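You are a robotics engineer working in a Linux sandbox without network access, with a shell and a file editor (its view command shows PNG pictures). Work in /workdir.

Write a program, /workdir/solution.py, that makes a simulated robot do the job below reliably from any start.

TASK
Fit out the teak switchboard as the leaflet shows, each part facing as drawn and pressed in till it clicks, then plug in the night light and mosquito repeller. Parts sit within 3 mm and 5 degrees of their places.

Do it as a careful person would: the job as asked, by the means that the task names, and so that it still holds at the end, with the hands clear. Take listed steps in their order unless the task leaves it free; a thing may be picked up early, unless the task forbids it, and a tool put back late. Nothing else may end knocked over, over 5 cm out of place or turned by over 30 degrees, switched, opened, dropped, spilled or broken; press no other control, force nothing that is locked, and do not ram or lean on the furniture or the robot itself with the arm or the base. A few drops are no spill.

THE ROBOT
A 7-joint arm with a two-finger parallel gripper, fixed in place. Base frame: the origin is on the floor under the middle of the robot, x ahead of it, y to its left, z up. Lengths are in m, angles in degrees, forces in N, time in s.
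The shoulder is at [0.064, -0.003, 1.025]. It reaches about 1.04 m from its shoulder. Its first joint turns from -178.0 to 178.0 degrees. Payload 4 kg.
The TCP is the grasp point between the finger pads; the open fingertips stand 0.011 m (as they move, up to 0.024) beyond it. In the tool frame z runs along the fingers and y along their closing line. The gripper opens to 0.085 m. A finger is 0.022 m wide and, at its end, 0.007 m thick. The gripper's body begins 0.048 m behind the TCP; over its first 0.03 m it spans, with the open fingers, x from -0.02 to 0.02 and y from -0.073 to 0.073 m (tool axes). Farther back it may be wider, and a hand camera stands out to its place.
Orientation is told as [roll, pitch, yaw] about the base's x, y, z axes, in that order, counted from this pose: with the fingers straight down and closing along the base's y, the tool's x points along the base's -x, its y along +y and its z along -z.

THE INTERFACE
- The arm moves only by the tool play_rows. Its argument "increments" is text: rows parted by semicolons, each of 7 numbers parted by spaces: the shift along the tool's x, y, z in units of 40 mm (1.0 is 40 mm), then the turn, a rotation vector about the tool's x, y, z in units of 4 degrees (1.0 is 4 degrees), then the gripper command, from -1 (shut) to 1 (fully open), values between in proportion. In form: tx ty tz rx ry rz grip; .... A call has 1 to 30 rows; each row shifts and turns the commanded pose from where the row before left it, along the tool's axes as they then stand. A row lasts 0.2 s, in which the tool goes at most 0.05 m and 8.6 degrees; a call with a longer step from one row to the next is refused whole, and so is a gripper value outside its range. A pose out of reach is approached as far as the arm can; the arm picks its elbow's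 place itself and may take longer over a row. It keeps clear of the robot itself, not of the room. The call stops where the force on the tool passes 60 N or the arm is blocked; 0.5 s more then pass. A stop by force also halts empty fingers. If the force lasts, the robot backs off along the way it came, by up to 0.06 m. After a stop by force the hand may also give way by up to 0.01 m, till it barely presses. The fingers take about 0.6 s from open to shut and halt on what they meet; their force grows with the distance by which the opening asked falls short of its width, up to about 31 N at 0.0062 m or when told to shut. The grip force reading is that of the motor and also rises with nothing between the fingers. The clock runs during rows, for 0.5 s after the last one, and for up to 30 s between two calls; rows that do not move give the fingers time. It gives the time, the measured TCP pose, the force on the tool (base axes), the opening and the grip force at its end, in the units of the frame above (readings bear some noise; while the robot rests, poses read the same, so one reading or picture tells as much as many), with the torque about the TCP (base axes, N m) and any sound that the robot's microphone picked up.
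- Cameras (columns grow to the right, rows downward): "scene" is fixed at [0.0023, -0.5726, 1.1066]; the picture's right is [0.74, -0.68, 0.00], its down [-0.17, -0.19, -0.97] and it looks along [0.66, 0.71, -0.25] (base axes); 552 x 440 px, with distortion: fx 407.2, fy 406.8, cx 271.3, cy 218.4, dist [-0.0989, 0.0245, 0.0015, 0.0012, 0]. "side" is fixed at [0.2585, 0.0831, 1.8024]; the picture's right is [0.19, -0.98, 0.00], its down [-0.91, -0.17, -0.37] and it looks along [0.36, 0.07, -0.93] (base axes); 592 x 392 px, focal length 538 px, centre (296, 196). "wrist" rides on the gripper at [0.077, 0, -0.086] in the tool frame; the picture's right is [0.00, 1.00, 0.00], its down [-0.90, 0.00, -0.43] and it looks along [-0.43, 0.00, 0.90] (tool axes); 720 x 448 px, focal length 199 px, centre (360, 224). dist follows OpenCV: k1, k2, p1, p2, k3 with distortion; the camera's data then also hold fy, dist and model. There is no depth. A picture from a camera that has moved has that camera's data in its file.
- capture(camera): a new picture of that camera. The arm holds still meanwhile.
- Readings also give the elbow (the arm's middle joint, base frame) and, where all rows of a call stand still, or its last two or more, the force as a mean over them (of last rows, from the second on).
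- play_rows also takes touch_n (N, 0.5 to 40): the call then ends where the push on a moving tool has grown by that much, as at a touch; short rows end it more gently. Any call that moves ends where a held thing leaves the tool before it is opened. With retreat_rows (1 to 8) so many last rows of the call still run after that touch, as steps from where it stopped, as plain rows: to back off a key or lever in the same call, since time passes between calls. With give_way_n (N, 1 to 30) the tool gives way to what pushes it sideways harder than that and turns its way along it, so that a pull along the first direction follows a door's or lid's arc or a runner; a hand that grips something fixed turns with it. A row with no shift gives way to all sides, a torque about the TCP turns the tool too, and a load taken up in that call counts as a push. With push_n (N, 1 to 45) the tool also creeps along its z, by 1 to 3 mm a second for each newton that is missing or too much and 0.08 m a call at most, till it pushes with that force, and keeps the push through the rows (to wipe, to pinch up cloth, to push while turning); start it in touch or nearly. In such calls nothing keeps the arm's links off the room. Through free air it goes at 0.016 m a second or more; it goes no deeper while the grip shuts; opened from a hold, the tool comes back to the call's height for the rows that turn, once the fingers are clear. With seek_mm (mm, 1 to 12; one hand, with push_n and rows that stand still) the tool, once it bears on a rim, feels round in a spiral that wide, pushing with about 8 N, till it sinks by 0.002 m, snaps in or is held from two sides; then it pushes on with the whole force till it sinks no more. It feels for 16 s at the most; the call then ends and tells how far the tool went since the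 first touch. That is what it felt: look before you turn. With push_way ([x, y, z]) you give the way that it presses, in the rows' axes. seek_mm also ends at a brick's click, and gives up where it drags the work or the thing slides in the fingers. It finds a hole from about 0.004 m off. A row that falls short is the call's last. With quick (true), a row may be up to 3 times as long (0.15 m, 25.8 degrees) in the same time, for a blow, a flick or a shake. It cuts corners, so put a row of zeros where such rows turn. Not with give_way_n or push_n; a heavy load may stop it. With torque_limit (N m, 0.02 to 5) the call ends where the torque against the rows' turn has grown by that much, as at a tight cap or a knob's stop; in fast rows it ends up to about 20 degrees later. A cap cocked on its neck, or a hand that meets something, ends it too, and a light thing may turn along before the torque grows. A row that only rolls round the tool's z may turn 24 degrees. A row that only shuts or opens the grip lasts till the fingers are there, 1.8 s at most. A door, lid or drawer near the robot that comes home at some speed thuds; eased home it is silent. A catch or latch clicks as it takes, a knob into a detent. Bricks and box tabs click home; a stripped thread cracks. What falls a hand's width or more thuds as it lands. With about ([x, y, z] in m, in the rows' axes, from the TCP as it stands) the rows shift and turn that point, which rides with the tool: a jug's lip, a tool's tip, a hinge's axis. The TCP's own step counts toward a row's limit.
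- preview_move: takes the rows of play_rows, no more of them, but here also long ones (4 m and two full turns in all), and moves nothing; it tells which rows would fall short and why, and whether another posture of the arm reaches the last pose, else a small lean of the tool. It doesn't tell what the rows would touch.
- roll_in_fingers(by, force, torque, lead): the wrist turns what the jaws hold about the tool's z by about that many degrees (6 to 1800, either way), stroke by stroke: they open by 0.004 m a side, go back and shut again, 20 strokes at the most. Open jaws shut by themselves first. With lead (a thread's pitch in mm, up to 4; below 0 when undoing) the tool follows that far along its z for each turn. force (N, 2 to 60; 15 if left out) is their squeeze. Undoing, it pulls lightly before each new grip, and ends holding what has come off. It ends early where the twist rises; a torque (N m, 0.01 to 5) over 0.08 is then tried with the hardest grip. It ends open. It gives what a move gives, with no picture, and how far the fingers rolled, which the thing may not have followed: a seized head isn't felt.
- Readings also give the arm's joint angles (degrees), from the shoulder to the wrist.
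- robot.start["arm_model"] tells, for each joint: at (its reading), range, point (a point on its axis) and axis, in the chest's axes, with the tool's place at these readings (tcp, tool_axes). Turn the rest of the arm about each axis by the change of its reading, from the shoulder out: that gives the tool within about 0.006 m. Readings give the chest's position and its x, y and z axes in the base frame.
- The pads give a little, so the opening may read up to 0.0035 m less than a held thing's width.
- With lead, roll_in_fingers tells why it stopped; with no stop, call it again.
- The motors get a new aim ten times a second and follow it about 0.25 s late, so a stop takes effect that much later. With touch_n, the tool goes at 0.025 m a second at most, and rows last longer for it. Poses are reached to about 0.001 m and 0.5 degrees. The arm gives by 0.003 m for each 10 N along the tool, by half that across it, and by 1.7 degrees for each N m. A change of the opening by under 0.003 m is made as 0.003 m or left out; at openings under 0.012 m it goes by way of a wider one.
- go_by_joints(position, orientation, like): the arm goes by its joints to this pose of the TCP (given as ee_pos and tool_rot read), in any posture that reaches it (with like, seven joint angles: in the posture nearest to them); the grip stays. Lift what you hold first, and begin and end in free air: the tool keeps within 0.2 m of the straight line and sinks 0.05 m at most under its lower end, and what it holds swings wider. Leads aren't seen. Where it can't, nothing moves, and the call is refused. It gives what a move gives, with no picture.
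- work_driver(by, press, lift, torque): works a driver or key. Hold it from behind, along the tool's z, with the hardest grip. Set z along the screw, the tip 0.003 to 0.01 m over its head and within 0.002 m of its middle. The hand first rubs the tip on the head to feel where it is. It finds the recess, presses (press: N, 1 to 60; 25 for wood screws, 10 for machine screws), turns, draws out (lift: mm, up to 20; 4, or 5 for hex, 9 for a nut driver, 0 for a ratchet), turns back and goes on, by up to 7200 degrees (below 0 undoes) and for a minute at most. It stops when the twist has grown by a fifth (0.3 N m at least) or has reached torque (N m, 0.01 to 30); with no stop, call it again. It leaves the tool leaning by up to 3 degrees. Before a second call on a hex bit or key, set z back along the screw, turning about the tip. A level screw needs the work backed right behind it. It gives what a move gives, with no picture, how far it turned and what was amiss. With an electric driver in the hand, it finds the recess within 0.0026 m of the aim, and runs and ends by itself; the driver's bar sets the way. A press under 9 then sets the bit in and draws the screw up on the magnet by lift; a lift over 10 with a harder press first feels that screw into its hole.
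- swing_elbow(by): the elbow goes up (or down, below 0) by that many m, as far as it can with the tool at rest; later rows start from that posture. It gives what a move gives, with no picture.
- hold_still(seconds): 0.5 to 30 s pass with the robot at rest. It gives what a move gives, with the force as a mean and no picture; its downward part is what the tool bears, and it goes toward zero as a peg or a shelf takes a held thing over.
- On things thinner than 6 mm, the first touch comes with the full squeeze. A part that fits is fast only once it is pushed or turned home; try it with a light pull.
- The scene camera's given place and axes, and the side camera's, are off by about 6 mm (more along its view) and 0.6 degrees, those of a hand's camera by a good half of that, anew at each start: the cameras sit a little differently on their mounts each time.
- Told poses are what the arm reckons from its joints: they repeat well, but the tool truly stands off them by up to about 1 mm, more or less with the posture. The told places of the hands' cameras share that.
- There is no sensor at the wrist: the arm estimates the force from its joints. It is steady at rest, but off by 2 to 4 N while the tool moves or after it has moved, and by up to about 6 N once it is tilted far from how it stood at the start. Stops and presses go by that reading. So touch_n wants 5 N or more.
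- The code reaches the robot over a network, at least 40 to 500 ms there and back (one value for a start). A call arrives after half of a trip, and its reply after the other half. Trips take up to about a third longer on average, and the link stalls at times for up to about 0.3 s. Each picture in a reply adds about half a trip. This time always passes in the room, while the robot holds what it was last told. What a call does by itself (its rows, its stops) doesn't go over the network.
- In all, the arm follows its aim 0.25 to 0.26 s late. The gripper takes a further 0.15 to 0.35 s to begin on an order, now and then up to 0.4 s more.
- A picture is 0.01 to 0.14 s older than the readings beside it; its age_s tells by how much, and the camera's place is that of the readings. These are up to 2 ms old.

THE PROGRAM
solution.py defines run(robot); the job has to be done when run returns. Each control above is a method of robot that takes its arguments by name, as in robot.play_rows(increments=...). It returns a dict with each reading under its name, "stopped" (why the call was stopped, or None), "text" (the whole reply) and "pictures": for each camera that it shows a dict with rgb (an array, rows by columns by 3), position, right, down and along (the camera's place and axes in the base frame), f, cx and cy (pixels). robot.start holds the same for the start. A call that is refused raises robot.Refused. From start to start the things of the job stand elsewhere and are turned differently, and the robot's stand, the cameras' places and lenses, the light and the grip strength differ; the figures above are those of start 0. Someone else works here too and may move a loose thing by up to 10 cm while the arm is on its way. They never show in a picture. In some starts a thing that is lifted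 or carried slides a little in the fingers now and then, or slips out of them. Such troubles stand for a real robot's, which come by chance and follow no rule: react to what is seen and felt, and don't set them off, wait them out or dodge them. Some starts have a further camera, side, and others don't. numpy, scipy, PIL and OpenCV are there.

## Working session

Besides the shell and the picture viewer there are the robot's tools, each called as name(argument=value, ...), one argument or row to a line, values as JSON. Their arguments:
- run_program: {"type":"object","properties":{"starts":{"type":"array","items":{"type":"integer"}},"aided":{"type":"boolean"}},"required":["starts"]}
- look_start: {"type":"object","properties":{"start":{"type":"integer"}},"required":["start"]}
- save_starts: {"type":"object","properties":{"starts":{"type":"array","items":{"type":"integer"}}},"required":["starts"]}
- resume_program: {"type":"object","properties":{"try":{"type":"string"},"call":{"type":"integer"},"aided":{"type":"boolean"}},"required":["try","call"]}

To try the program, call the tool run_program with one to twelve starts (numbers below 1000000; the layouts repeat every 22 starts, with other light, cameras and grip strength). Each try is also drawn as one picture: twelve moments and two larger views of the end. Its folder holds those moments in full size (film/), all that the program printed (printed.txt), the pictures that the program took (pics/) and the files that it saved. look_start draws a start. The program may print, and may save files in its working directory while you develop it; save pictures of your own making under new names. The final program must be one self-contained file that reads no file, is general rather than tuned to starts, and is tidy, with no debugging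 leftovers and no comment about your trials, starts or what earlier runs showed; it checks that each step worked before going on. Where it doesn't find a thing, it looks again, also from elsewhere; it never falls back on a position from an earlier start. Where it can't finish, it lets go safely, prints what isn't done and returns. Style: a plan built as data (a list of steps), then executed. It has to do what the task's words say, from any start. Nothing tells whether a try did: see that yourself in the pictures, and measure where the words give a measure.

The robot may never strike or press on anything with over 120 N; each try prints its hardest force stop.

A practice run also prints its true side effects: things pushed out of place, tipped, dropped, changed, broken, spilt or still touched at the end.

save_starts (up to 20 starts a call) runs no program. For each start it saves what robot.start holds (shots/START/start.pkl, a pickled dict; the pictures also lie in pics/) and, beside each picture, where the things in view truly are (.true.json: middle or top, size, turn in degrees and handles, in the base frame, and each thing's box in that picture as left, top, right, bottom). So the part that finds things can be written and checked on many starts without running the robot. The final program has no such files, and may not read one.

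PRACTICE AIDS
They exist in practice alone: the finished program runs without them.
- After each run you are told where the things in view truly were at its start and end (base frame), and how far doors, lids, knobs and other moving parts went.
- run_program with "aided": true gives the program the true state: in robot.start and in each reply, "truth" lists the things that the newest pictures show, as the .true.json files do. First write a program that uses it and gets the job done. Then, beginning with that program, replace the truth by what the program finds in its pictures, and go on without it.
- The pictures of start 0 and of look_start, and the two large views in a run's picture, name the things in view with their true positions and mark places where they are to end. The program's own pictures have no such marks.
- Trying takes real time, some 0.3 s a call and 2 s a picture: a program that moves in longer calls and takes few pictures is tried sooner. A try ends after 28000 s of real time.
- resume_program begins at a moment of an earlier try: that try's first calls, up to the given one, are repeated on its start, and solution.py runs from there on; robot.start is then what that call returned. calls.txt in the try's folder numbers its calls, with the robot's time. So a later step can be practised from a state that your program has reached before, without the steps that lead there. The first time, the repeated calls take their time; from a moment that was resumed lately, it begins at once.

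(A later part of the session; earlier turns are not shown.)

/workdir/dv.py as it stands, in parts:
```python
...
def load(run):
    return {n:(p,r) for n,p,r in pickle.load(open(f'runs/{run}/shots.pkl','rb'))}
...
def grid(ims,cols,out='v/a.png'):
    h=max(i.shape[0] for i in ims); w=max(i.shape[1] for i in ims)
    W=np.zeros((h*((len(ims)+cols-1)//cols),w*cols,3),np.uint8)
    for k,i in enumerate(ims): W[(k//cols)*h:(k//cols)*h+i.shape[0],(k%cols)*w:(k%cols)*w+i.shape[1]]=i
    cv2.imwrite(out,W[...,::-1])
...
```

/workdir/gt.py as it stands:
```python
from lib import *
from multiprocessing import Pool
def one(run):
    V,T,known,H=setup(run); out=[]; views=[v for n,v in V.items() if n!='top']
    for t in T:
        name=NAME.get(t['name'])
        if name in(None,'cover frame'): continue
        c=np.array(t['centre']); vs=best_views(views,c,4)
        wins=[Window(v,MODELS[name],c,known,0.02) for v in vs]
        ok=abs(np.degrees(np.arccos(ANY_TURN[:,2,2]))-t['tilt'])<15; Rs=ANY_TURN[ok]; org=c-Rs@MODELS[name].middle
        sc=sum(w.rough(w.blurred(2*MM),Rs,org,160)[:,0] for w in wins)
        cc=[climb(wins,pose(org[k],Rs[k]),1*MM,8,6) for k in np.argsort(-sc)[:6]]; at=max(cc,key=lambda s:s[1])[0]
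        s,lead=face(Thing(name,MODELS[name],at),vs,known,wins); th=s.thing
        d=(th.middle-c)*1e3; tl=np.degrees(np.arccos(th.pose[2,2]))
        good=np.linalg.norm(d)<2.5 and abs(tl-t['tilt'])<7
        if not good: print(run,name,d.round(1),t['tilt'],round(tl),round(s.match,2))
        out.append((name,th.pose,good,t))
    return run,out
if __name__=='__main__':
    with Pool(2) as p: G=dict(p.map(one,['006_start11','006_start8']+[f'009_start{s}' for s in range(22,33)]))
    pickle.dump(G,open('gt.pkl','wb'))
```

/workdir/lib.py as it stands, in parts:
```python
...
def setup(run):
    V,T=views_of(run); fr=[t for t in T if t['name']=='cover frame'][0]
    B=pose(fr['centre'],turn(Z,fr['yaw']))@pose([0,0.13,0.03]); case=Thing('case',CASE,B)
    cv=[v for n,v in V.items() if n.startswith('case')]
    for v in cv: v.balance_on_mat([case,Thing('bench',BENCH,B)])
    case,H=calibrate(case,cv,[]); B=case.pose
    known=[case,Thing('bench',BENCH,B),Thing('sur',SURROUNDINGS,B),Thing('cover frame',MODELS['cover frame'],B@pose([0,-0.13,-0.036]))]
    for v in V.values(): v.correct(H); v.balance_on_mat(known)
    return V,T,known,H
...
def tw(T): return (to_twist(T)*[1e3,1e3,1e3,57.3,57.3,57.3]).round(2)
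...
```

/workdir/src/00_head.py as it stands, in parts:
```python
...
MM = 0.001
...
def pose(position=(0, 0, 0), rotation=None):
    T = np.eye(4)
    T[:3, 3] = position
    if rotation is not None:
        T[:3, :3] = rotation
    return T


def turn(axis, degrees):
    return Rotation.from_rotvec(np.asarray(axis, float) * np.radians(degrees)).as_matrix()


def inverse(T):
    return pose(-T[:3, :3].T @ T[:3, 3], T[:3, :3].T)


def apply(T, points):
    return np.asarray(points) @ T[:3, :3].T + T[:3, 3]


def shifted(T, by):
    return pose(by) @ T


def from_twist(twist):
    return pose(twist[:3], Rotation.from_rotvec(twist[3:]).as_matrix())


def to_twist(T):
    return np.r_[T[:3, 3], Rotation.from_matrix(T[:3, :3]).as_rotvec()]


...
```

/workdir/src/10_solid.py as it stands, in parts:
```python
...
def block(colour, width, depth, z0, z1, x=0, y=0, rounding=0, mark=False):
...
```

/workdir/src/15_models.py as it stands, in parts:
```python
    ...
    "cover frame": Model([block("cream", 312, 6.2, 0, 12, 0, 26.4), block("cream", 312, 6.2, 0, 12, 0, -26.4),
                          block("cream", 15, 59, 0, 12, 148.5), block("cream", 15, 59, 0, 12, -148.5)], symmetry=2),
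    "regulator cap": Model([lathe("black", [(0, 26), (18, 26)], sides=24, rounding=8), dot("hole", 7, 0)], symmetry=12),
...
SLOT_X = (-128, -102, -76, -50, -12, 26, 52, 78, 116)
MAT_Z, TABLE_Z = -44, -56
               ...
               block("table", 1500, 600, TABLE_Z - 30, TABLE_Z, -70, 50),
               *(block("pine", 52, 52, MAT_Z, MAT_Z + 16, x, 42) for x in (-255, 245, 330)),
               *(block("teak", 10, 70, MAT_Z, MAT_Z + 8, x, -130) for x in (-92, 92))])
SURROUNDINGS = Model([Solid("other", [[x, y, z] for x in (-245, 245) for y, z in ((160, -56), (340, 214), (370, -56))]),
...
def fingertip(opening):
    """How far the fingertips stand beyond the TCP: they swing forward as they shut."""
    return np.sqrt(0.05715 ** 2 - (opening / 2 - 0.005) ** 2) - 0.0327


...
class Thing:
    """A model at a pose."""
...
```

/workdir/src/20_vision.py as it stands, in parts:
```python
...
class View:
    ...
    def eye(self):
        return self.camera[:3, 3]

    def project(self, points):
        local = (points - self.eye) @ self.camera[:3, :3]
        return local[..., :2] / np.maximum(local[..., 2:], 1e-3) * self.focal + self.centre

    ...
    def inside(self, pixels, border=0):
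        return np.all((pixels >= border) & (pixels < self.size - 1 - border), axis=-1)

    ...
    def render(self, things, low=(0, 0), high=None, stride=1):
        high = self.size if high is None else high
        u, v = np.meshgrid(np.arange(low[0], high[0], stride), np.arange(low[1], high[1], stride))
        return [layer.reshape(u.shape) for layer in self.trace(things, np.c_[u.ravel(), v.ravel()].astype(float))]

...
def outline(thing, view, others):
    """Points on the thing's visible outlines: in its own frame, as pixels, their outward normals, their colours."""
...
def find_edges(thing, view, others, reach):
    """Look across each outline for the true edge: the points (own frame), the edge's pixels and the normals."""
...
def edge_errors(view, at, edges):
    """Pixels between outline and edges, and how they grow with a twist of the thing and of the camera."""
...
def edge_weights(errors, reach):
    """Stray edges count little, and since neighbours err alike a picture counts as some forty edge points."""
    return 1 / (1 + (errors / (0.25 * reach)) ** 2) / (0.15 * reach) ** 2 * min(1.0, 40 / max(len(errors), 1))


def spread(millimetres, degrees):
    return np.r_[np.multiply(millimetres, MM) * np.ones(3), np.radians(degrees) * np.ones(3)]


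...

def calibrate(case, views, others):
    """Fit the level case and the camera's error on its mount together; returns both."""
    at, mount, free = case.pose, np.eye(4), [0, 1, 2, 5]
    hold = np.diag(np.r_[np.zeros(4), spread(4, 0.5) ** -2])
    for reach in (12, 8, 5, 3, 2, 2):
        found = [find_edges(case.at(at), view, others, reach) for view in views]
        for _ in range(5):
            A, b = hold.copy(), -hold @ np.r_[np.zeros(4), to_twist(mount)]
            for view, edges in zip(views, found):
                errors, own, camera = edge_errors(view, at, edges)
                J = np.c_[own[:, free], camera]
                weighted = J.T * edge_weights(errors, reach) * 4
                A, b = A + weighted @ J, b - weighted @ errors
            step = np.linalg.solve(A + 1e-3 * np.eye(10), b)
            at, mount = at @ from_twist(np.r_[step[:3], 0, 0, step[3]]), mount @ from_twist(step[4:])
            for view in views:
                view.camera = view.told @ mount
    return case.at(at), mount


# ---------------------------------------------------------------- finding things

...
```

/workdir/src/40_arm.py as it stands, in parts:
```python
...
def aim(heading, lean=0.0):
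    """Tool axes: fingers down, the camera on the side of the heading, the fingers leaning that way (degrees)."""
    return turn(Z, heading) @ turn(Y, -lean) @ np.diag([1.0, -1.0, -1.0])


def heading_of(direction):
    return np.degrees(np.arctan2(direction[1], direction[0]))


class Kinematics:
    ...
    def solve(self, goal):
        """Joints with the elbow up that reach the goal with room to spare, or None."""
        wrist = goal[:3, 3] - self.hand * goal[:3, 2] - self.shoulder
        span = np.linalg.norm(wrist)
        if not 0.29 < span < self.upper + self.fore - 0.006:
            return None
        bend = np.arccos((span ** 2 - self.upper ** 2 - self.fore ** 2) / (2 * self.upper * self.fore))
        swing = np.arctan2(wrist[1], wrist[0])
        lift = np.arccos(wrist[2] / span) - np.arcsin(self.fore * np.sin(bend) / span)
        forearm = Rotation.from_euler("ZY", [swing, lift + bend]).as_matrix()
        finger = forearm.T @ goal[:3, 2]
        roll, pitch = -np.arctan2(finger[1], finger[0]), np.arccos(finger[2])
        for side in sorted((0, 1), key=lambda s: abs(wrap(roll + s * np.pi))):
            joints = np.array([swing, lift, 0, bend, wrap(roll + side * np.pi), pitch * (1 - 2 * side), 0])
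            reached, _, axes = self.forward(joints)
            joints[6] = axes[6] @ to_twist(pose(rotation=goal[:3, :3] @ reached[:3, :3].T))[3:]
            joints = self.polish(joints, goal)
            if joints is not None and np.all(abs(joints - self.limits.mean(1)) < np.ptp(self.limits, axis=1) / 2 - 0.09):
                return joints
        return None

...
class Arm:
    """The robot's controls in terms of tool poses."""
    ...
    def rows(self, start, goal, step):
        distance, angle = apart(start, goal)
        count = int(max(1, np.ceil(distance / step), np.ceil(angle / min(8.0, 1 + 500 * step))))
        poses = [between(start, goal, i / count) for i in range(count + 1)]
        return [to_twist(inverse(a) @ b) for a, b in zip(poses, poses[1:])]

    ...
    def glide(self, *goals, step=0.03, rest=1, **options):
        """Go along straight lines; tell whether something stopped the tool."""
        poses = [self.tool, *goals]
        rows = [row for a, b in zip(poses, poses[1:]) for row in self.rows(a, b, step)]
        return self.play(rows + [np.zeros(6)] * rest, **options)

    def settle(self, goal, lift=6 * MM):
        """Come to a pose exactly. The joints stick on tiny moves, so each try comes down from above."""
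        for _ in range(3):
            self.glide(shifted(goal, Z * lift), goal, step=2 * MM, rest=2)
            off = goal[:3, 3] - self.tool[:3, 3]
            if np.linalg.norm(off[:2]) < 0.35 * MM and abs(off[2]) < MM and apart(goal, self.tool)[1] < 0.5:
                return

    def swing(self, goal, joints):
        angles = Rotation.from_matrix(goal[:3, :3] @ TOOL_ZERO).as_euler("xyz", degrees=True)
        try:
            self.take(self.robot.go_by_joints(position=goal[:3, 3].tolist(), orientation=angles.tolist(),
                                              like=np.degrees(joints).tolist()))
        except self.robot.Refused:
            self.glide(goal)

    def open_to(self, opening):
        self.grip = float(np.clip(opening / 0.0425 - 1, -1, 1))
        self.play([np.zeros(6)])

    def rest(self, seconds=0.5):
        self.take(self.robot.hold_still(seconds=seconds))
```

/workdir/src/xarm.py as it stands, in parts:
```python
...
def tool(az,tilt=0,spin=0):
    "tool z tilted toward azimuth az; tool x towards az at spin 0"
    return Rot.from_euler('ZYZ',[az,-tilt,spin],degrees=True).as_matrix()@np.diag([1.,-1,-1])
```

```bash
cd /workdir && sed -i 's/if not 0.29 < span/if not 0.275 < span/' src/40_arm.py && cat > dev_ins.py <<'EOF'
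import pickle
def run(robot):
    arm=Arm(robot); shots=[]
    def cap(n):
        r=robot.capture(camera='wrist'); shots.append((n,r['pictures']['wrist'],dict(truth=r['truth'],tool=arm.tool,opening=arm.opening))); return r['truth']
    def go(T):
        arm.swing(T,arm.kinematics.solve(T)); arm.rest()
    go(pose([0.50,0.10,1.08],aim(11,12))); tr=cap('top')+robot.start['truth']
    fr=[t for t in tr if t['name']=='cover frame'][0]
    B=pose(fr['centre'],turn(Z,fr['yaw']))@pose([0,0.13,0.03])
    rk=[t for t in tr if t['name']=='rocker module' and t['tilt']==0][0]
    P=pose(rk['centre'],turn(Z,rk['yaw']))
    G=pose([0,0,0.002+fingertip(0.045)],aim(180))
    go(shifted(P@G,Z*0.12)); arm.open_to(0.065); arm.glide(shifted(P@G,Z*0.02)); arm.settle(P@G); arm.open_to(0)
    print(arm.reading['text'])
    arm.glide(shifted(P@G,Z*0.13)); cap('held')
    S=B@pose([SLOT_X[2]*MM,0,0])@G
    go(shifted(S,Z*0.10))
    def log(tag):
        r=arm.reading; d=apply(inverse(B),arm.tool[:3,3])-apply(inverse(B),S[:3,3])
        print(tag,(d*1e3).round(1),r['stopped'],np.round(B[:3,:3].T@arm.force,1),r['wrist_torque'],r['opening'],[k for k in r if 'sound' in k or 'hear' in k], r.get('sound'))
    for dx,dy in [(0,0),(1,0),(-1,0),(2,0),(-2,0),(3,0),(0,1),(0,-1),(0,2),(0,-2),(0,3),(1.5,1.5)]:
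        T=shifted(S,B[:3,:3]@[dx*MM,dy*MM,0])
        arm.settle(shifted(T,Z*0.024)); 
        if (dx,dy)==(0,0): cap('hover')
        arm.glide(shifted(T,Z*0.009),step=2*MM,touch_n=10); log(f'{dx},{dy}')
        arm.glide(shifted(arm.tool,Z*0.02),step=5*MM)
    arm.settle(shifted(S,Z*0.024)); cap('hover2')
    arm.glide(shifted(S,Z*0.009),step=2*MM,touch_n=10); log('in')
    for n in (8,15,25,35):
        arm.glide(shifted(arm.tool,-Z*0.04),step=2*MM,touch_n=n); log(f'press{n}'); print(arm.reading['text'])
    arm.open_to(0.06); arm.glide(shifted(S,Z*0.06)); print([t for t in cap('after') if 'rocker' in t['name']])
    pickle.dump(shots,open('shots.pkl','wb'))
EOF
cat src/00_head.py src/10_solid.py src/12_colour.py src/15_models.py src/40_arm.py dev_ins.py > solution.py
```

```text
(no output)
```

run_program(
  starts=[22],
  aided=true,
)

```text
start 22: the program ran to its end; ended at 172 s after 75 calls; force stops 0; side effects: none; picture: runs/010_start22/film.png
truly, at the start (base frame, m): rocker module middle [0.577, 0.415, 0.767], turned -90.0 degrees; rocker module middle [0.629, 0.472, 0.758], turned 129.0 degrees; rocker module middle [0.529, -0.127, 0.758], turned -148.0 degrees; rocker module middle [0.692, -0.165, 0.758], turned 134.0 degrees; fuse module middle [0.698, 0.397, 0.758], turned -46.0 degrees; indicator module middle [0.668, 0.344, 0.758], turned 64.0 degrees; fan regulator module middle [0.568, 0.505, 0.77], turned -96.0 degrees; two-pin module middle [0.633, -0.077, 0.758], turned 7.0 degrees; three-pin module middle [0.482, -0.02, 0.757], turned 102.0 degrees; cover frame middle [0.587, 0.14, 0.761], turned -90.0 degrees; porcelain fuse carrier middle [0.739, 0.52, 0.758], turned 1.0 degrees; regulator cap middle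 [0.597, -0.285, 0.756], turned -176.0 degrees; night light middle [0.759, -0.105, 0.782], turned -90.0 degrees; mosquito repeller middle [0.826, -0.269, 0.767], turned 14.0 degrees; teak switch case middle [0.717, 0.14, 0.769], turned -90.0 degrees; switchboard work board middle [0.697, 0.14, 0.749], turned -90.0 degrees
truly, at the end (base frame, m): rocker module middle [0.716, 0.216, 0.791], turned -90.0 degrees; rocker module middle [0.629, 0.472, 0.758], turned 129.0 degrees; rocker module middle [0.529, -0.127, 0.758], turned -148.0 degrees; rocker module middle [0.692, -0.165, 0.758], turned 134.0 degrees; fuse module middle [0.698, 0.397, 0.758], turned -46.0 degrees; indicator module middle [0.669, 0.345, 0.758], turned 64.0 degrees; fan regulator module middle [0.568, 0.505, 0.77], turned -96.0 degrees; two-pin module middle [0.633, -0.076, 0.758], turned 7.0 degrees; three-pin module middle [0.482, -0.02, 0.757], turned 102.0 degrees; cover frame middle [0.587, 0.14, 0.761], turned -90.0 degrees; porcelain fuse carrier middle [0.739, 0.52, 0.758], turned 1.0 degrees; regulator cap middle [0.597, -0.285, 0.756], turned -176.0 degrees; night light middle [0.759, -0.105, 0.782], turned -90.0 degrees; mosquito repeller middle [0.826, -0.269, 0.767], turned 14.0 degrees; teak switch case middle [0.716, 0.14, 0.769], turned -90.0 degrees; switchboard work board middle [0.697, 0.14, 0.749], turned -90.0 degrees
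, -110.0]
chest position: [0.0001, -0.0, 1.0247]
chest axes: [[1.0, 0.0, -0.0001], [0.0, 1.0, 0.0], [0.0001, 0.0, 1.0]]
heard: snap
stopped in row 8: the force on the tool changed by as much as was asked; the commanded pose now lies on the row's line, as far along as the tool got
press25 [ 0.5 -0.4  0.2] stopped in row 14: the force on the tool changed by as much as was asked; the commanded pose now lies on the row's line, as far along as the tool got [ 0.5 -1.4  1.7] [0.04, 0.27, -0.05] 0.0448 [] None
time_s: 164.9
ee_pos: [0.7166, 0.2155, 0.8149]
tool_rot: [-0.1, 0.2, -89.8]
contact_force: [-1.4, -0.5, 1.7]
wrist_torque: [0.04, 0.27, -0.05]
opening: 0.0448
finger_force: 39.6
joint angles: [17.1, 66.3, -3.1, 36.7, 2.6, 77.1, 71.3]
elbow: [0.4302, 0.1079, 1.1938]
joints allow a turn about the tool's z of: [260.0, -110.0]
chest position: [-0.0001, -0.0, 1.0247]
chest axes: [[1.0, 0.0, 0.0001], [0.0, 1.0, 0.0], [-0.0001, 0.0, 1.0]]
stopped in row 14: the force on the tool changed by as much as was asked; the commanded pose now lies on the row's line, as far along as the tool got
press35 [ 0.4 -0.2  0.2] stopped in row 15: the force on the tool changed by as much as was asked; the commanded pose now lies on the row's line, as far along as the tool got [ 1.4 -2.9  3.4] [0.02, 0.32, -0.03] 0.0448 [] None
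time_s: 168.6
ee_pos: [0.7168, 0.2156, 0.8149]
tool_rot: [-0.2, 0.2, -89.8]
contact_force: [-2.9, -1.4, 3.4]
wrist_torque: [0.02, 0.32, -0.03]
opening: 0.0448
finger_force: 39.9
joint angles: [17.1, 66.6, -3.2, 36.2, 2.8, 77.5, 71.2]
elbow: [0.4301, 0.108, 1.1929]
joints allow a turn about the tool's z of: [260.0, -110.0]
chest position: [-0.0002, -0.0001, 1.0247]
chest axes: [[1.0, 0.0, 0.0002], [0.0, 1.0, 0.0001], [-0.0002, -0.0001, 1.0]]
stopped in row 15: the force on the tool changed by as much as was asked; the commanded pose now lies on the row's line, as far along as the tool got
[{'name': 'rocker module', 'centre': [0.716, 0.216, 0.791], 'size': [0.023, 0.045, 0.04], 'yaw': -90.0, 'tilt': 0, 'foot_top_z': [0.771, 0.812]}, {'name': 'rocker module', 'centre': [0.629, 0.472, 0.758], 'size': [0.023, 0.045, 0.04], 'yaw': 129.0, 'tilt': 90, 'foot_top_z': [0.747, 0.77]}, {'name': 'rocker module', 'centre': [0.529, -0.127, 0.758], 'size': [0.023, 0.045, 0.04], 'yaw': -148.0, 'tilt': 90, 'foot_top_z': [0.747, 0.77]}, {'name': 'rocker module', 'centre': [0.692, -0.165, 0.758], 'size': [0.023, 0.045, 0.04], 'yaw': 134.0, 'tilt': 90, 'foot_top_z': [0.747, 0.77]}]
```

```bash
cd /workdir && cut -c1-330 runs/010_start22/printed.txt | sed 's/stopped in row \([0-9]*\): the force on the tool changed by as much as was asked; the commanded pose now lies on the row.s line, as far along as the tool got/STOP\1/' | grep -v '^chest\|^joint\|^elbow' | head -60; tail -15 runs/010_start22/calls.txt | cut -c1-200
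```

```text
time_s: 27.3
ee_pos: [0.5774, 0.4149, 0.7906]
tool_rot: [0.4, 0.1, -89.8]
contact_force: [-0.3, -1.1, 1.2]
mean force: [-0.26, -1.14, 1.16]
wrist_torque: [0.28, 0.05, -0.17]
opening: 0.0448
finger_force: 39.4
0,0 [ 0.3  0.6 12. ] None [ 3.3 -0.5  5.9] [0.26, -0.03, -0.12] 0.0448 [] None
1,0 [ 0.3  0.2 12.4] None [-0.7  0.4  4.6] [0.3, 0.09, -0.11] 0.0448 [] None
-1,0 [ 0.1 -0.2 12.2] None [ 3.2 -0.8  5.8] [0.32, 0.18, 0.09] 0.0448 [] None
2,0 [ 0.3 -0.2 12. ] None [-1.6 -0.7  5.3] [0.41, 0.17, 0.0] 0.0448 [] None
-2,0 [-2.1  1.  20. ] STOP8 [ 1.5 -0.7  1.2] [0.2, 0.1, 0.0] 0.0448 [] None
3,0 [ 2.8  0.8 20. ] STOP7 [ 1.  -0.7  1.6] [0.28, 0.08, -0.04] 0.0448 [] None
0,1 [ 0.2  0.4 12.5] None [ 2.7 -4.6  8.1] [0.39, 0.15, -0.01] 0.0448 [] None
0,-1 [ 0.6 -0.1 12.5] None [0.1 1.7 4.8] [-0.06, 0.03, -0.09] 0.0448 [] None
0,2 [ 0.   0.7 18. ] STOP8 [-0.1 -1.4  1.8] [0.06, 0.11, -0.07] 0.0448 [] None
0,-2 [-0.1 -0.3 12.5] None [0.4 0.3 4.5] [0.21, -0.11, 0.1] 0.0448 [] None
0,3 [-0.1  3.4 20.1] STOP8 [-0.6 -1.1  1.2] [0.04, -0.19, -0.02] 0.0448 [] None
1.5,1.5 [ 1.   2.  19.9] STOP8 [0.9 0.4 1. ] [0.19, 0.03, -0.13] 0.0448 [] None
in [ 0.6 -0.4 12.4] None [ 1.  -2.7  5.1] [0.13, 0.16, 0.02] 0.0448 [] None
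press8 [ 0.5 -0.4  4.7] STOP7 [ 0.8 -0.3  1. ] [0.19, 0.04, -0.01] 0.0448 [] None
time_s: 159.3
ee_pos: [0.7166, 0.2155, 0.8194]
tool_rot: [-0.1, 0.3, -89.8]
contact_force: [-0.3, -0.8, 1.0]
wrist_torque: [0.19, 0.04, -0.01]
opening: 0.0448
finger_force: 39.9
STOP7
press15 [ 0.6 -0.8  0.1] STOP8 [ 0.   0.9 -4.7] [0.1, 0.28, -0.03] 0.0448 ['heard'] None
time_s: 161.5
ee_pos: [0.7162, 0.2154, 0.8148]
tool_rot: [-0.2, 0.2, -89.7]
contact_force: [0.9, 0.0, -4.7]
wrist_torque: [0.1, 0.28, -0.03]
opening: 0.0448
finger_force: 39.7
heard: snap
STOP8
press25 [ 0.5 -0.4  0.2] STOP14 [ 0.5 -1.4  1.7] [0.04, 0.27, -0.05] 0.0448 [] None
time_s: 164.9
ee_pos: [0.7166, 0.2155, 0.8149]
tool_rot: [-0.1, 0.2, -89.8]
contact_force: [-1.4, -0.5, 1.7]
wrist_torque: [0.04, 0.27, -0.05]
opening: 0.0448
finger_force: 39.6
STOP14
press35 [ 0.4 -0.2  0.2] STOP15 [ 1.4 -2.9  3.4] [0.02, 0.32, -0.03] 0.0448 [] None
time_s: 168.6
ee_pos: [0.7168, 0.2156, 0.8149]
tool_rot: [-0.2, 0.2, -89.8]
contact_force: [-2.9, -1.4, 3.4]
wrist_torque: [0.02, 0.32, -0.03]
opening: 0.0448
finger_force: 39.9
STOP15
[{'name': 'rocker module', 'centre': [0.716, 0.216, 0.791], 'size': [0.023, 0.045, 0.04], 'yaw': -90.0, 'tilt': 0, 'foot_top_z': [0.771, 0.812]}, {'name': 'rocker module', 'centre': [0.629, 0.472, 0.758], 'size': [0.023, 0.045, 0.04], 'yaw': 129.0, 'tilt': 90, 'foot_top_z': [0.747, 0.77]}, {'name': 'rocker module', 'centre': [0.
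61 142.8 s play_rows
62 144.7 s play_rows
63 147.5 s play_rows
64 149.8 s play_rows
65 151.4 s play_rows
66 154.5 s play_rows
67 154.6 s capture
68 157.2 s play_rows
69 159.3 s play_rows
70 161.5 s play_rows
71 164.9 s play_rows
72 168.6 s play_rows
73 170.3 s play_rows
74 171.5 s play_rows
75 171.6 s capture
```

```bash
cd /workdir
cat > t6.py <<'EOF'
from lib import *
G=pickle.load(open('gt.pkl','rb'))
for s in (23,25,31,26):
    run=f'009_start{s}'; V,T,known,H=setup(run); B=known[0].pose
    print(s,tw(H),V['case0'].focal,V['case0'].centre,[ (t['centre'],t['yaw']) for t in T if t['name']=='cover frame'],B[:3,3].round(4),round(heading_of(B[:3,0]),2))
    for n,P,g,t in G[run]: print('   ',n[:8],apply(inverse(B),t['centre']).round(2),((apply(P,MODELS[n].middle)-t['centre'])*1e3).round(1))
    for n,v in V.items():
        c=fit(known[0],[v],known[1:],spread(10,3))
        print('  ',n,tw(inverse(B)@c.pose),len(outline(known[0],v,known[1:])[0]))
EOF
export OMP_NUM_THREADS=1; python3 t6.py | head -90
```

```text
23 [ 0.09  0.63 -0.94 -0.09  0.45 -0.76] 199.0 [359.5 223.5] [([0.537, 0.19, 0.761], -90.0)] [0.6679 0.1911 0.7904] -89.27
    rocker [-0.36 -0.15 -0.03] [-1.   0.4  2.6]
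    rocker [-0.27 -0.05 -0.03] [-0.5  2.1 -0.3]
    rocker [ 0.27 -0.02 -0.03] [3.  1.  0.4]
    rocker [ 0.45 -0.16 -0.04] [ 4.9 -0.2 -0.2]
    fuse mod [-0.21 -0.07 -0.03] [1.2 1.6 0.6]
    indicato [-0.08  0.1  -0.03] [ 1.   2.9 -2.1]
    fan regu [-0.37 -0.03 -0.02] [-0.   0.8  1.1]
    two-pin  [ 0.22 -0.01 -0.03] [ 2.2  1.2 -0.3]
    three-pi [ 0.23 -0.07 -0.03] [0.2 0.8 0.2]
    fuse car [-0.21  0.04 -0.03] [0.4 1.3 0.1]
    regulato [ 0.33 -0.12 -0.03] [ 3.2  0.6 -0.9]
    night li [ 0.15 -0.22 -0.04] [ 1.1 -0.8 -0.5]
    mosquito [ 0.38 -0.01 -0.02] [ 3.1 -0.7 -2.9]
   top [-1.05 -0.21 -0.58  1.08  0.16  0.05] 817
   case0 [-0.14  0.03  0.08  0.24 -0.07  0.04] 1536
   case1 [ 0.08 -0.14 -0.1   1.15 -0.01  0.05] 925
   case2 [ 0.06  0.01  0.27  0.25 -0.1  -0.11] 590
   case3 [ 0.13  0.12 -0.2   0.27 -0.11  0.01] 881
   case4 [-0.18 -0.1   0.25 -0.11  0.29 -0.09] 547
   sv0 [ 1.31  3.87  0.12  0.22 -0.22  0.04] 635
   sv1 [-0.28  2.33  0.05  0.45  0.04 -0.04] 1315
   sv2 [-0.22 -1.5  -0.31  0.25  0.13  0.05] 1297
   sv3 [-0.33 -3.51  0.23  0.07  0.22 -0.03] 510
   sv4 [-3.03 -3.64  0.99  2.5   0.79  0.48] 51
   sv5 [-2.55  0.1   0.27 -0.26 -1.17 -0.6 ] 106
   sv6 [-0.85  0.4   2.33  1.24  0.4   0.34] 145
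   sv7 [-3.27 -1.05 -0.55  0.   -1.43 -0.41] 114
   sv8 [ 0.4   1.34  0.99  0.69 -0.35  0.07] 58
25 [-0.12 -2.13 -2.84 -0.01  0.33  0.59] 199.0 [359.5 223.5] [([0.487, 0.09, 0.761], -90.0)] [0.6159 0.0889 0.7921] -90.55
    rocker [-0.28 -0.04 -0.03] [-0.7 -3.   1.7]
    rocker [-0.4  -0.07 -0.03] [ 1.6 -2.4  1.5]
    rocker [ 0.26 -0.21 -0.04] [-2.   0.   0.5]
    rocker [ 0.32 -0.07 -0.03] [-3.1 -1.   1.5]
    fuse mod [-0.38 -0.01 -0.03] [ 1.  -1.8  0.3]
    indicato [-0.21 -0.11 -0.03] [-1.9 -1.7  2.5]
    fan regu [-0.33 -0.12 -0.02] [-0.5 -1.7  1.7]
    two-pin  [ 0.2  -0.09 -0.03] [-1.4 -0.8  2.3]
    three-pi [ 0.23 -0.03 -0.03] [-0.8 -0.9  1.1]
    fuse car [-0.23  0.1  -0.03] [-1.5 -3.   0.9]
    regulato [ 0.35 -0.17 -0.04] [-4.5  1.2  3.2]
    night li [ 0.19  0.04 -0.03] [-1.1 -1.   1.3]
    mosquito [ 0.38  0.08 -0.03] [-3.3 -0.9  2. ]
   top [ 1.29 -1.61 -0.85  1.27 -0.26 -0.06] 760
   case0 [-0.17  0.02 -0.32 -0.02 -0.17 -0.07] 1526
   case1 [ 0.02  0.    0.3   0.74 -0.19  0.06] 956
   case2 [-0.13 -0.13 -0.2  -0.52 -0.13  0.22] 598
   case3 [-0.06 -0.34 -0.11  0.98 -0.34 -0.  ] 896
   case4 [-0.17  0.08  0.38  0.48 -0.15  0.03] 548
   sv0 [ 1.41 -3.74  1.79  0.26 -0.56 -0.06] 590
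   sv1 [ 0.17 -1.97  0.87  0.62 -0.31 -0.11] 1320
   sv2 [-0.64  1.43 -1.6   0.16  0.02 -0.09] 1304
   sv3 [-1.8   3.55 -1.52  0.04  0.17 -0.18] 508
   sv4 [-0.61 -0.58  0.22  0.23  0.01  0.11] 54
   sv5 [0.6  1.86 0.82 0.16 1.34 0.7 ] 114
   sv6 [ 3.59 -0.07  0.7   1.98  0.43  0.22] 152
   sv7 [ 3.26  0.3   0.54 -0.33  1.46  0.82] 116
   sv8 [ 1.91 -2.03  0.61  1.16 -0.33 -0.23] 59
31 [ 0.91  0.16  5.05  0.05 -0.31 -0.5 ] 199.0 [359.5 223.5] [([0.537, 0.04, 0.761], -90.0)] [0.6682 0.0409 0.7906] -89.43
    rocker [-0.28 -0.14 -0.02] [-0.1  1.7  0.6]
    rocker [-0.39 -0.   -0.03] [0.1 0.8 0.3]
    rocker [ 0.27 -0.14 -0.02] [2.5 0.8 0.4]
    rocker [ 0.37 -0.04 -0.03] [3.2 1.7 0.8]
    fuse mod [-0.4  -0.15 -0.03] [-1.5  0.5  0.2]
    indicato [-0.07  0.1  -0.03] [ 0.7  2.4 -0.4]
    fan regu [-0.34 -0.11 -0.02] [0.3 1.7 0.5]
    two-pin  [ 0.19 -0.21 -0.04] [3.7 0.4 0.7]
    three-pi [ 0.21 -0.08 -0.03] [1.1 1.  0.3]
    fuse car [-0.31  0.07 -0.03] [1.  1.8 0.5]
    regulato [ 0.33 -0.19 -0.03] [ 3.3  0.6 -0.1]
    night li [ 0.25  0.04 -0.01] [ 3.2 -0.1 -0.7]
    mosquito [ 0.41  0.06 -0.02] [ 4.3 -0.3 -1.7]
   top [-1.06  1.74  0.37  1.25 -0.2   0.01] 805
   case0 [-0.2  -0.01  0.19  0.18 -0.13  0.02] 1571
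   case1 [-0.14 -0.05  0.04  1.26 -0.14  0.07] 943
   case2 [ 0.06 -0.04  0.08  0.2   0.01 -0.1 ] 611
   case3 [-0.05  0.08 -0.17  0.36  0.05  0.01] 906
   case4 [ 0.08 -0.07 -0.03 -0.07  0.32 -0.08] 562
   sv0 [ 1.26  3.48 -0.25  0.41 -0.32  0.  ] 512
   sv1 [-0.34  2.09  0.33  0.55 -0.11 -0.  ] 1288
   sv2 [-0.37 -1.4  -0.14  0.31  0.1   0.03] 1303
   sv3 [-0.51 -3.24  0.12  0.3   0.24 -0.03] 509
   sv4 [-1.49 -1.62  0.38  0.41  0.13 -0.14] 51
   sv5 [-2.57  0.03  0.44 -0.23 -0.97 -0.48] 109
   sv6 [-1.51  0.46  2.98  0.81  0.23  0.17] 135
   sv7 [-0.89 -0.28 -0.31 -2.    5.07  2.42] 105
   sv8 [-0.21  0.71  0.2  -0.54  0.3   0.02] 48
26 [-0.79 -0.85  5.71 -0.07  0.06  0.04] 199.0 [359.5 223.5] [([0.537, 0.09, 0.761], -90.0)] [0.6679 0.0913 0.7909] -89.94
    rocker [-0.24 -0.13 -0.03] [0.7 1.4 1.1]
    rocker [-0.35 -0.02 -0.03] [0.5 0.3 1.2]
```

```bash
cd /workdir && python3 - <<'EOF'
s=open('lib.py').read()
s=s.replace("cv=[v for n,v in V.items() if n.startswith('case')]","cv=[v for n,v in V.items() if n.startswith('case') or n.startswith('sv')]")
open('lib.py','w').write(s)
EOF
export OMP_NUM_THREADS=1 OPENBLAS_NUM_THREADS=1; time python3 gt.py; cat > t7.py <<'EOF'
from lib import *
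ims=[]
V,T,known,H=setup('009_start26'); B=known[0].pose
def ortho(v,x0,x1,y0,y1,z,res=0.5):
    U,W=np.meshgrid(np.arange(x0,x1,res),np.arange(y1,y0,-res))
    uv=v.project(apply(B,np.stack([U,W,U*0+z],-1)*MM)).astype('f')
    im=cv2.remap(v.rgb,uv[...,0],uv[...,1],cv2.INTER_CUBIC).clip(0,255).astype('u1')
    for x in range(int(np.ceil(x0/10))*10,int(x1),10):
        for y in range(int(np.ceil(y0/10))*10,int(y1),10):
            cv2.circle(im,(int((x-x0)/res),int((y1-y)/res)),1 if x%50==0 and y%50==0 else 0,(0,0,255),-1)
    return im
print(B[:3,3],heading_of(B[:3,0]))
ims=[ortho(V['sv1'],-300,-200,0,100,-28,.25),ortho(V['sv2'],200,300,0,100,-28,.25),ortho(V['sv3'],280,380,0,100,-28,.25),ortho(V['sv7'],-170,-70,-180,-80,-24,.25),ortho(V['sv5'],70,170,-180,-80,-24,.25),ortho(V['sv6'],50,150,-180,-80,-36,.25)]
dv.grid(ims,3)
EOF
python3 t7.py
```

```text
009_start22 mosquito repeller [-0.8 -1.1 -2.7] 90 90 1.21
009_start23 indicator [ 0.9  1.3 -2.3] 85 83 1.76
009_start23 mosquito repeller [ 1.4  0.3 -2.9] 90 86 2.05
009_start24 mosquito repeller [-1.6 -0.4 -2.9] 90 87 1.18
009_start25 rocker [-0.9 -1.9  1.5] 90 91 2.66
009_start25 mosquito repeller [-2.6 -0.1 -0.9] 90 88 1.09
009_start28 regulator cap [-0.4  0.7 -2.7] 0 1 1.05
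009_start29 fuse carrier [ 0.4 -0.2  1.1] 102 90 1.79
009_start29 regulator cap [ 0.4 -0.4 -2.7] 90 90 3.18
009_start29 mosquito repeller [ 0.4 -0.5  2.2] 90 78 1.51
009_start32 fuse carrier [-0.4 -2.4 -0. ] 102 87 1.93
009_start32 regulator cap [-0.1  0.2 -2.9] 0 2 0.68
009_start32 mosquito repeller [ 1.1 -0.5 -2.6] 90 89 1.19
009_start26 rocker [ 0.2 -0.5  2.6] 90 80 1.87
009_start27 rocker [ 1.  -0.8  4.5] 90 88 2.3
009_start27 rocker [ 0.9 -0.9  4.7] 90 91 2.71
009_start27 rocker [ 0.4 -0.6  2.6] 90 85 2.95
009_start27 indicator [ 1.3 -1.4  3.7] 85 79 2.17
009_start27 fan regulator [ 0.3 -1.2  3.4] 0 2 2.96
009_start27 three-pin socket [ 0.9 -1.4  3.7] 0 2 2.7
009_start27 fuse carrier [ 0.4 -1.3  2.7] 102 104 2.6
009_start27 regulator cap [ 0.5 -1.3  4.3] 0 1 0.36
009_start27 night light [-0.4 -1.6  3.1] 0 0 1.47
009_start27 mosquito repeller [ 0.2 -1.6  3. ] 90 89 0.31
009_start30 regulator cap [ 0.9 -0.8 -4.7] 0 20 1.26
009_start30 mosquito repeller [ 1.4 -1.8 -4.6] 90 86 1.53
009_start31 mosquito repeller [ 1.6 -0.1 -2.8] 90 92 1.56
[0.66794996 0.09128745 0.79002414] -90.02588782980536
real	1m13.551s
user	2m15.817s
sys	0m2.011s
```

View /workdir/v/a.png

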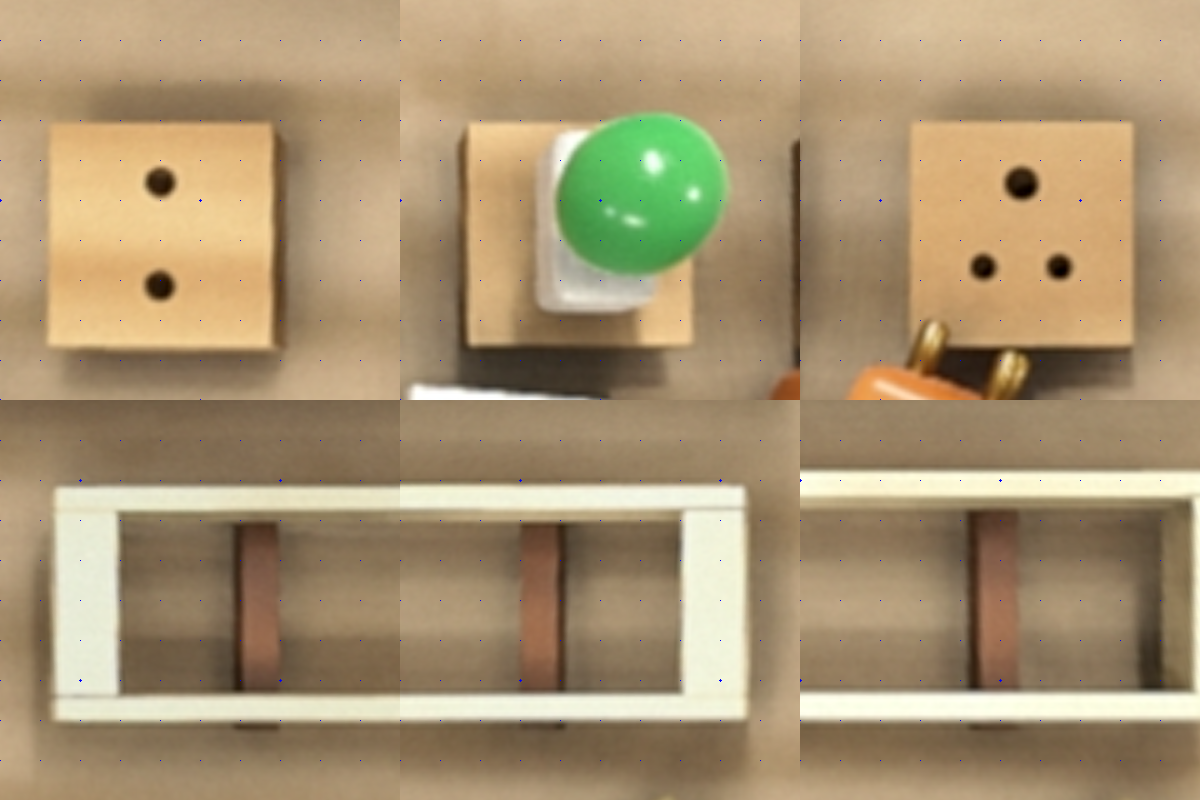

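```bash
cd /workdir && python3 - <<'EOF'
s=open('src/20_vision.py').read()
a=s.index('def calibrate('); b=s.index('# ---------------------------------------------------------------- finding things')
s=s[:a]+'''def calibrate(case, views, others, height=None):
    """Fit the level case and the camera's error on its mount together; the case's height may be known by touch."""
    at, mount, free = case.pose, np.eye(4), [0, 1, 2, 5]
    hold = np.diag(np.r_[0, 0, 0 if height is None else (0.05 * MM) ** -2, 0, spread(4, 0.5) ** -2])
    for reach in (12, 8, 5, 3, 2, 2):
        found = [find_edges(case.at(at), view, others, reach) for view in views]
        for _ in range(5):
            A, b = hold.copy(), -hold @ np.r_[0, 0, at[2, 3] - (height or 0), 0, to_twist(mount)]
            for view, edges in zip(views, found):
                errors, own, camera = edge_errors(view, at, edges)
                J = np.c_[own[:, free], camera]
                weighted = J.T * edge_weights(errors, reach) * 4 * min(1, len(errors) / 400)
                A, b = A + weighted @ J, b - weighted @ errors
            step = np.linalg.solve(A + 1e-3 * np.eye(10), b)
            at, mount = at @ from_twist(np.r_[step[:3], 0, 0, step[3]]), mount @ from_twist(step[4:])
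            for view in views:
                view.camera = view.told @ mount
    return case.at(at), mount


'''+s[b:]
open('src/20_vision.py','w').write(s)
s=open('lib.py').read()
s=s.replace("calibrate(case,cv,[])","calibrate(case,cv,[],0.791)")
open('lib.py','w').write(s)
s=open('src/15_models.py').read()
s=s.replace('block("pine", 52, 52, MAT_Z, MAT_Z + 16, x, 42) for x in (-255, 245, 330)','block("pine", 56, 56, MAT_Z, MAT_Z + 16, x, 42) for x in (-260, 245, 335)')
s=s.replace('block("teak", 10, 70, MAT_Z, MAT_Z + 8, x, -130) for x in (-92, 92)','block("teak", 10, 66, MAT_Z, MAT_Z + 8, x, -130) for x in (-98, 98)')
s=s.replace('block("cream", 15, 59, 0, 12, 148.5), block("cream", 15, 59, 0, 12, -148.5)','block("cream", 15.8, 59, 0, 12, 148.2), block("cream", 15.8, 59, 0, 12, -148.2)')
open('src/15_models.py','w').write(s)
EOF
export OMP_NUM_THREADS=1 OPENBLAS_NUM_THREADS=1; time python3 gt.py
```

```text
009_start30 regulator cap [ 1.2 -0.4 -3. ] 0 23 1.21
009_start30 mosquito repeller [ 1.5 -1.5 -3. ] 90 86 1.52
009_start23 mosquito repeller [ 1.6 -0.2 -2.7] 90 84 2.06
009_start24 mosquito repeller [-1.4 -0.4 -2. ] 90 87 1.19
009_start25 fuse module [-0.3 -2.3  1. ] 85 81 2.84
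009_start25 mosquito repeller [-1.8 -0.8 -2.7] 90 86 1.17
009_start29 fuse carrier [ 0.3 -0.3  0.9] 102 87 1.9
009_start29 mosquito repeller [ 1.2 -0.4  1.3] 90 80 1.58
real	1m12.625s
user	2m15.958s
sys	0m2.039s
```

```bash
cd /workdir && cat > col.py <<'EOF'
from lib import *
from multiprocessing import Pool
G=pickle.load(open('gt.pkl','rb'))
def one(run):
    V,T,known,H=setup(run); out={}; rng=np.random.default_rng(0)
    parts=[Thing(n,MODELS[n],P) for n,P,g,t in G[run]]
    for n,v in V.items():
        if n=='top' or ('_' in n and n[-1] in '13'): continue
        th=[fit(p,[v],known+[o for o in parts if o is not p],spread(2,2),reaches=(2,2)) if v.inside(v.project(p.middle),10) and np.linalg.norm(p.middle-v.eye)<.3 else p for p in parts]
        col,near,own,piece=v.render(known+th)
        k=np.ones((3,3),'u1'); same=(cv2.erode(col.astype('u1'),k)==cv2.dilate(col.astype('u1'),k))&(near>1/0.27)
        for c in np.unique(col[same]):
            px=v.code[same&(col==c)]; px=rng.permutation(px)[:1500 if c in [COLOUR_NAMES.index(x) for x in('mat','table','teak')] else 600]
            out.setdefault(COLOUR_NAMES[c],[]).append(px)
    return run,{k:np.concatenate(v) for k,v in out.items()}
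if __name__=='__main__':
    with Pool(2) as p: C=dict(p.map(one,list(G)))
    pickle.dump(C,open('col.pkl','wb'))
EOF
cat > col2.py <<'EOF'
from lib import *
C=pickle.load(open('col.pkl','rb')); rng=np.random.default_rng(0); rows=[]
dec=lambda c:np.stack([c//LEVELS**2,c//LEVELS%LEVELS,c%LEVELS],-1)*6+3
for n in COLOUR_NAMES[:-2]:
    r=[]
    for run in C:
        px=dec(rng.choice(C[run][n],360)) if n in C[run] else np.zeros((360,3))
        px=px[np.argsort(px.sum(1))].reshape(30,12,3).transpose(1,0,2); r.append(np.pad(px,((0,1),(0,1),(0,0))))
    rows.append(np.hstack(r))
    px=dec(np.concatenate([C[r][n] for r in C if n in C[r]])); o=px[np.argsort(px.sum(1))]; k=len(o)
    print(n,k,[np.median(o[int(a*k):int(b*k)],0).astype(int).tolist() for a,b in((0.01,.05),(.1,.3),(.4,.6),(.7,.9),(.95,.99))])
cv2.imwrite('v/a.png',cv2.resize(np.vstack(rows).astype('u1'),None,fx=3,fy=3,interpolation=cv2.INTER_NEAREST)[...,::-1])
EOF
export OMP_NUM_THREADS=1 OPENBLAS_NUM_THREADS=1; time python3 col.py; python3 col2.py
```

```text
white 117761 [[123, 105, 87], [171, 153, 135], [201, 201, 201], [231, 225, 219], [249, 243, 243]]
ice 58155 [[111, 105, 99], [135, 135, 129], [195, 201, 195], [219, 219, 219], [231, 231, 237]]
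dark 128564 [[33, 27, 21], [45, 39, 33], [87, 81, 75], [99, 93, 93], [123, 117, 111]]
black 41370 [[27, 21, 15], [39, 33, 21], [51, 45, 45], [75, 69, 63], [135, 129, 123]]
hole 7037 [[27, 9, 3], [57, 45, 27], [87, 81, 63], [111, 105, 87], [141, 129, 117]]
steel 4180 [[108, 105, 99], [135, 135, 129], [153, 153, 147], [177, 171, 165], [213, 213, 213]]
red 60196 [[81, 21, 15], [135, 33, 27], [207, 51, 39], [219, 69, 57], [225, 123, 117]]
salmon 16993 [[111, 39, 21], [141, 51, 27], [177, 69, 39], [231, 123, 87], [225, 159, 135]]
brown 62646 [[63, 33, 21], [93, 57, 33], [153, 87, 57], [165, 105, 75], [219, 177, 159]]
yellow 56869 [[111, 87, 51], [153, 129, 81], [201, 195, 159], [225, 219, 165], [243, 231, 177]]
blue 1866 [[39, 57, 105], [45, 69, 123], [51, 75, 135], [69, 87, 141], [183, 183, 201]]
green 37400 [[45, 87, 39], [63, 123, 57], [75, 159, 75], [93, 189, 93], [147, 201, 141]]
orange 28931 [[87, 45, 15], [129, 63, 21], [195, 111, 45], [219, 153, 87], [213, 195, 159]]
brass 12572 [[81, 39, 3], [111, 75, 27], [141, 99, 45], [189, 153, 93], [225, 213, 159]]
cream 127690 [[99, 81, 51], [147, 129, 93], [195, 189, 165], [231, 225, 201], [249, 243, 219]]
teak 342176 [[57, 33, 21], [93, 57, 39], [147, 99, 69], [159, 111, 87], [183, 141, 117]]
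grey 93074 [[81, 75, 69], [87, 87, 81], [93, 93, 87], [105, 99, 99], [123, 117, 111]]
slot 90935 [[9, 9, 3], [21, 15, 15], [33, 27, 21], [81, 57, 39], [105, 75, 57]]
mat 361500 [[93, 75, 57], [141, 111, 81], [171, 141, 105], [189, 153, 117], [201, 171, 135]]
pine 68989 [[69, 51, 27], [147, 111, 75], [207, 165, 111], [213, 183, 123], [225, 189, 135]]
table 353669 [[87, 93, 105], [117, 135, 147], [135, 153, 165], [141, 165, 177], [153, 177, 195]]
real	1m44.102s
user	2m41.441s
sys	0m30.141s
```

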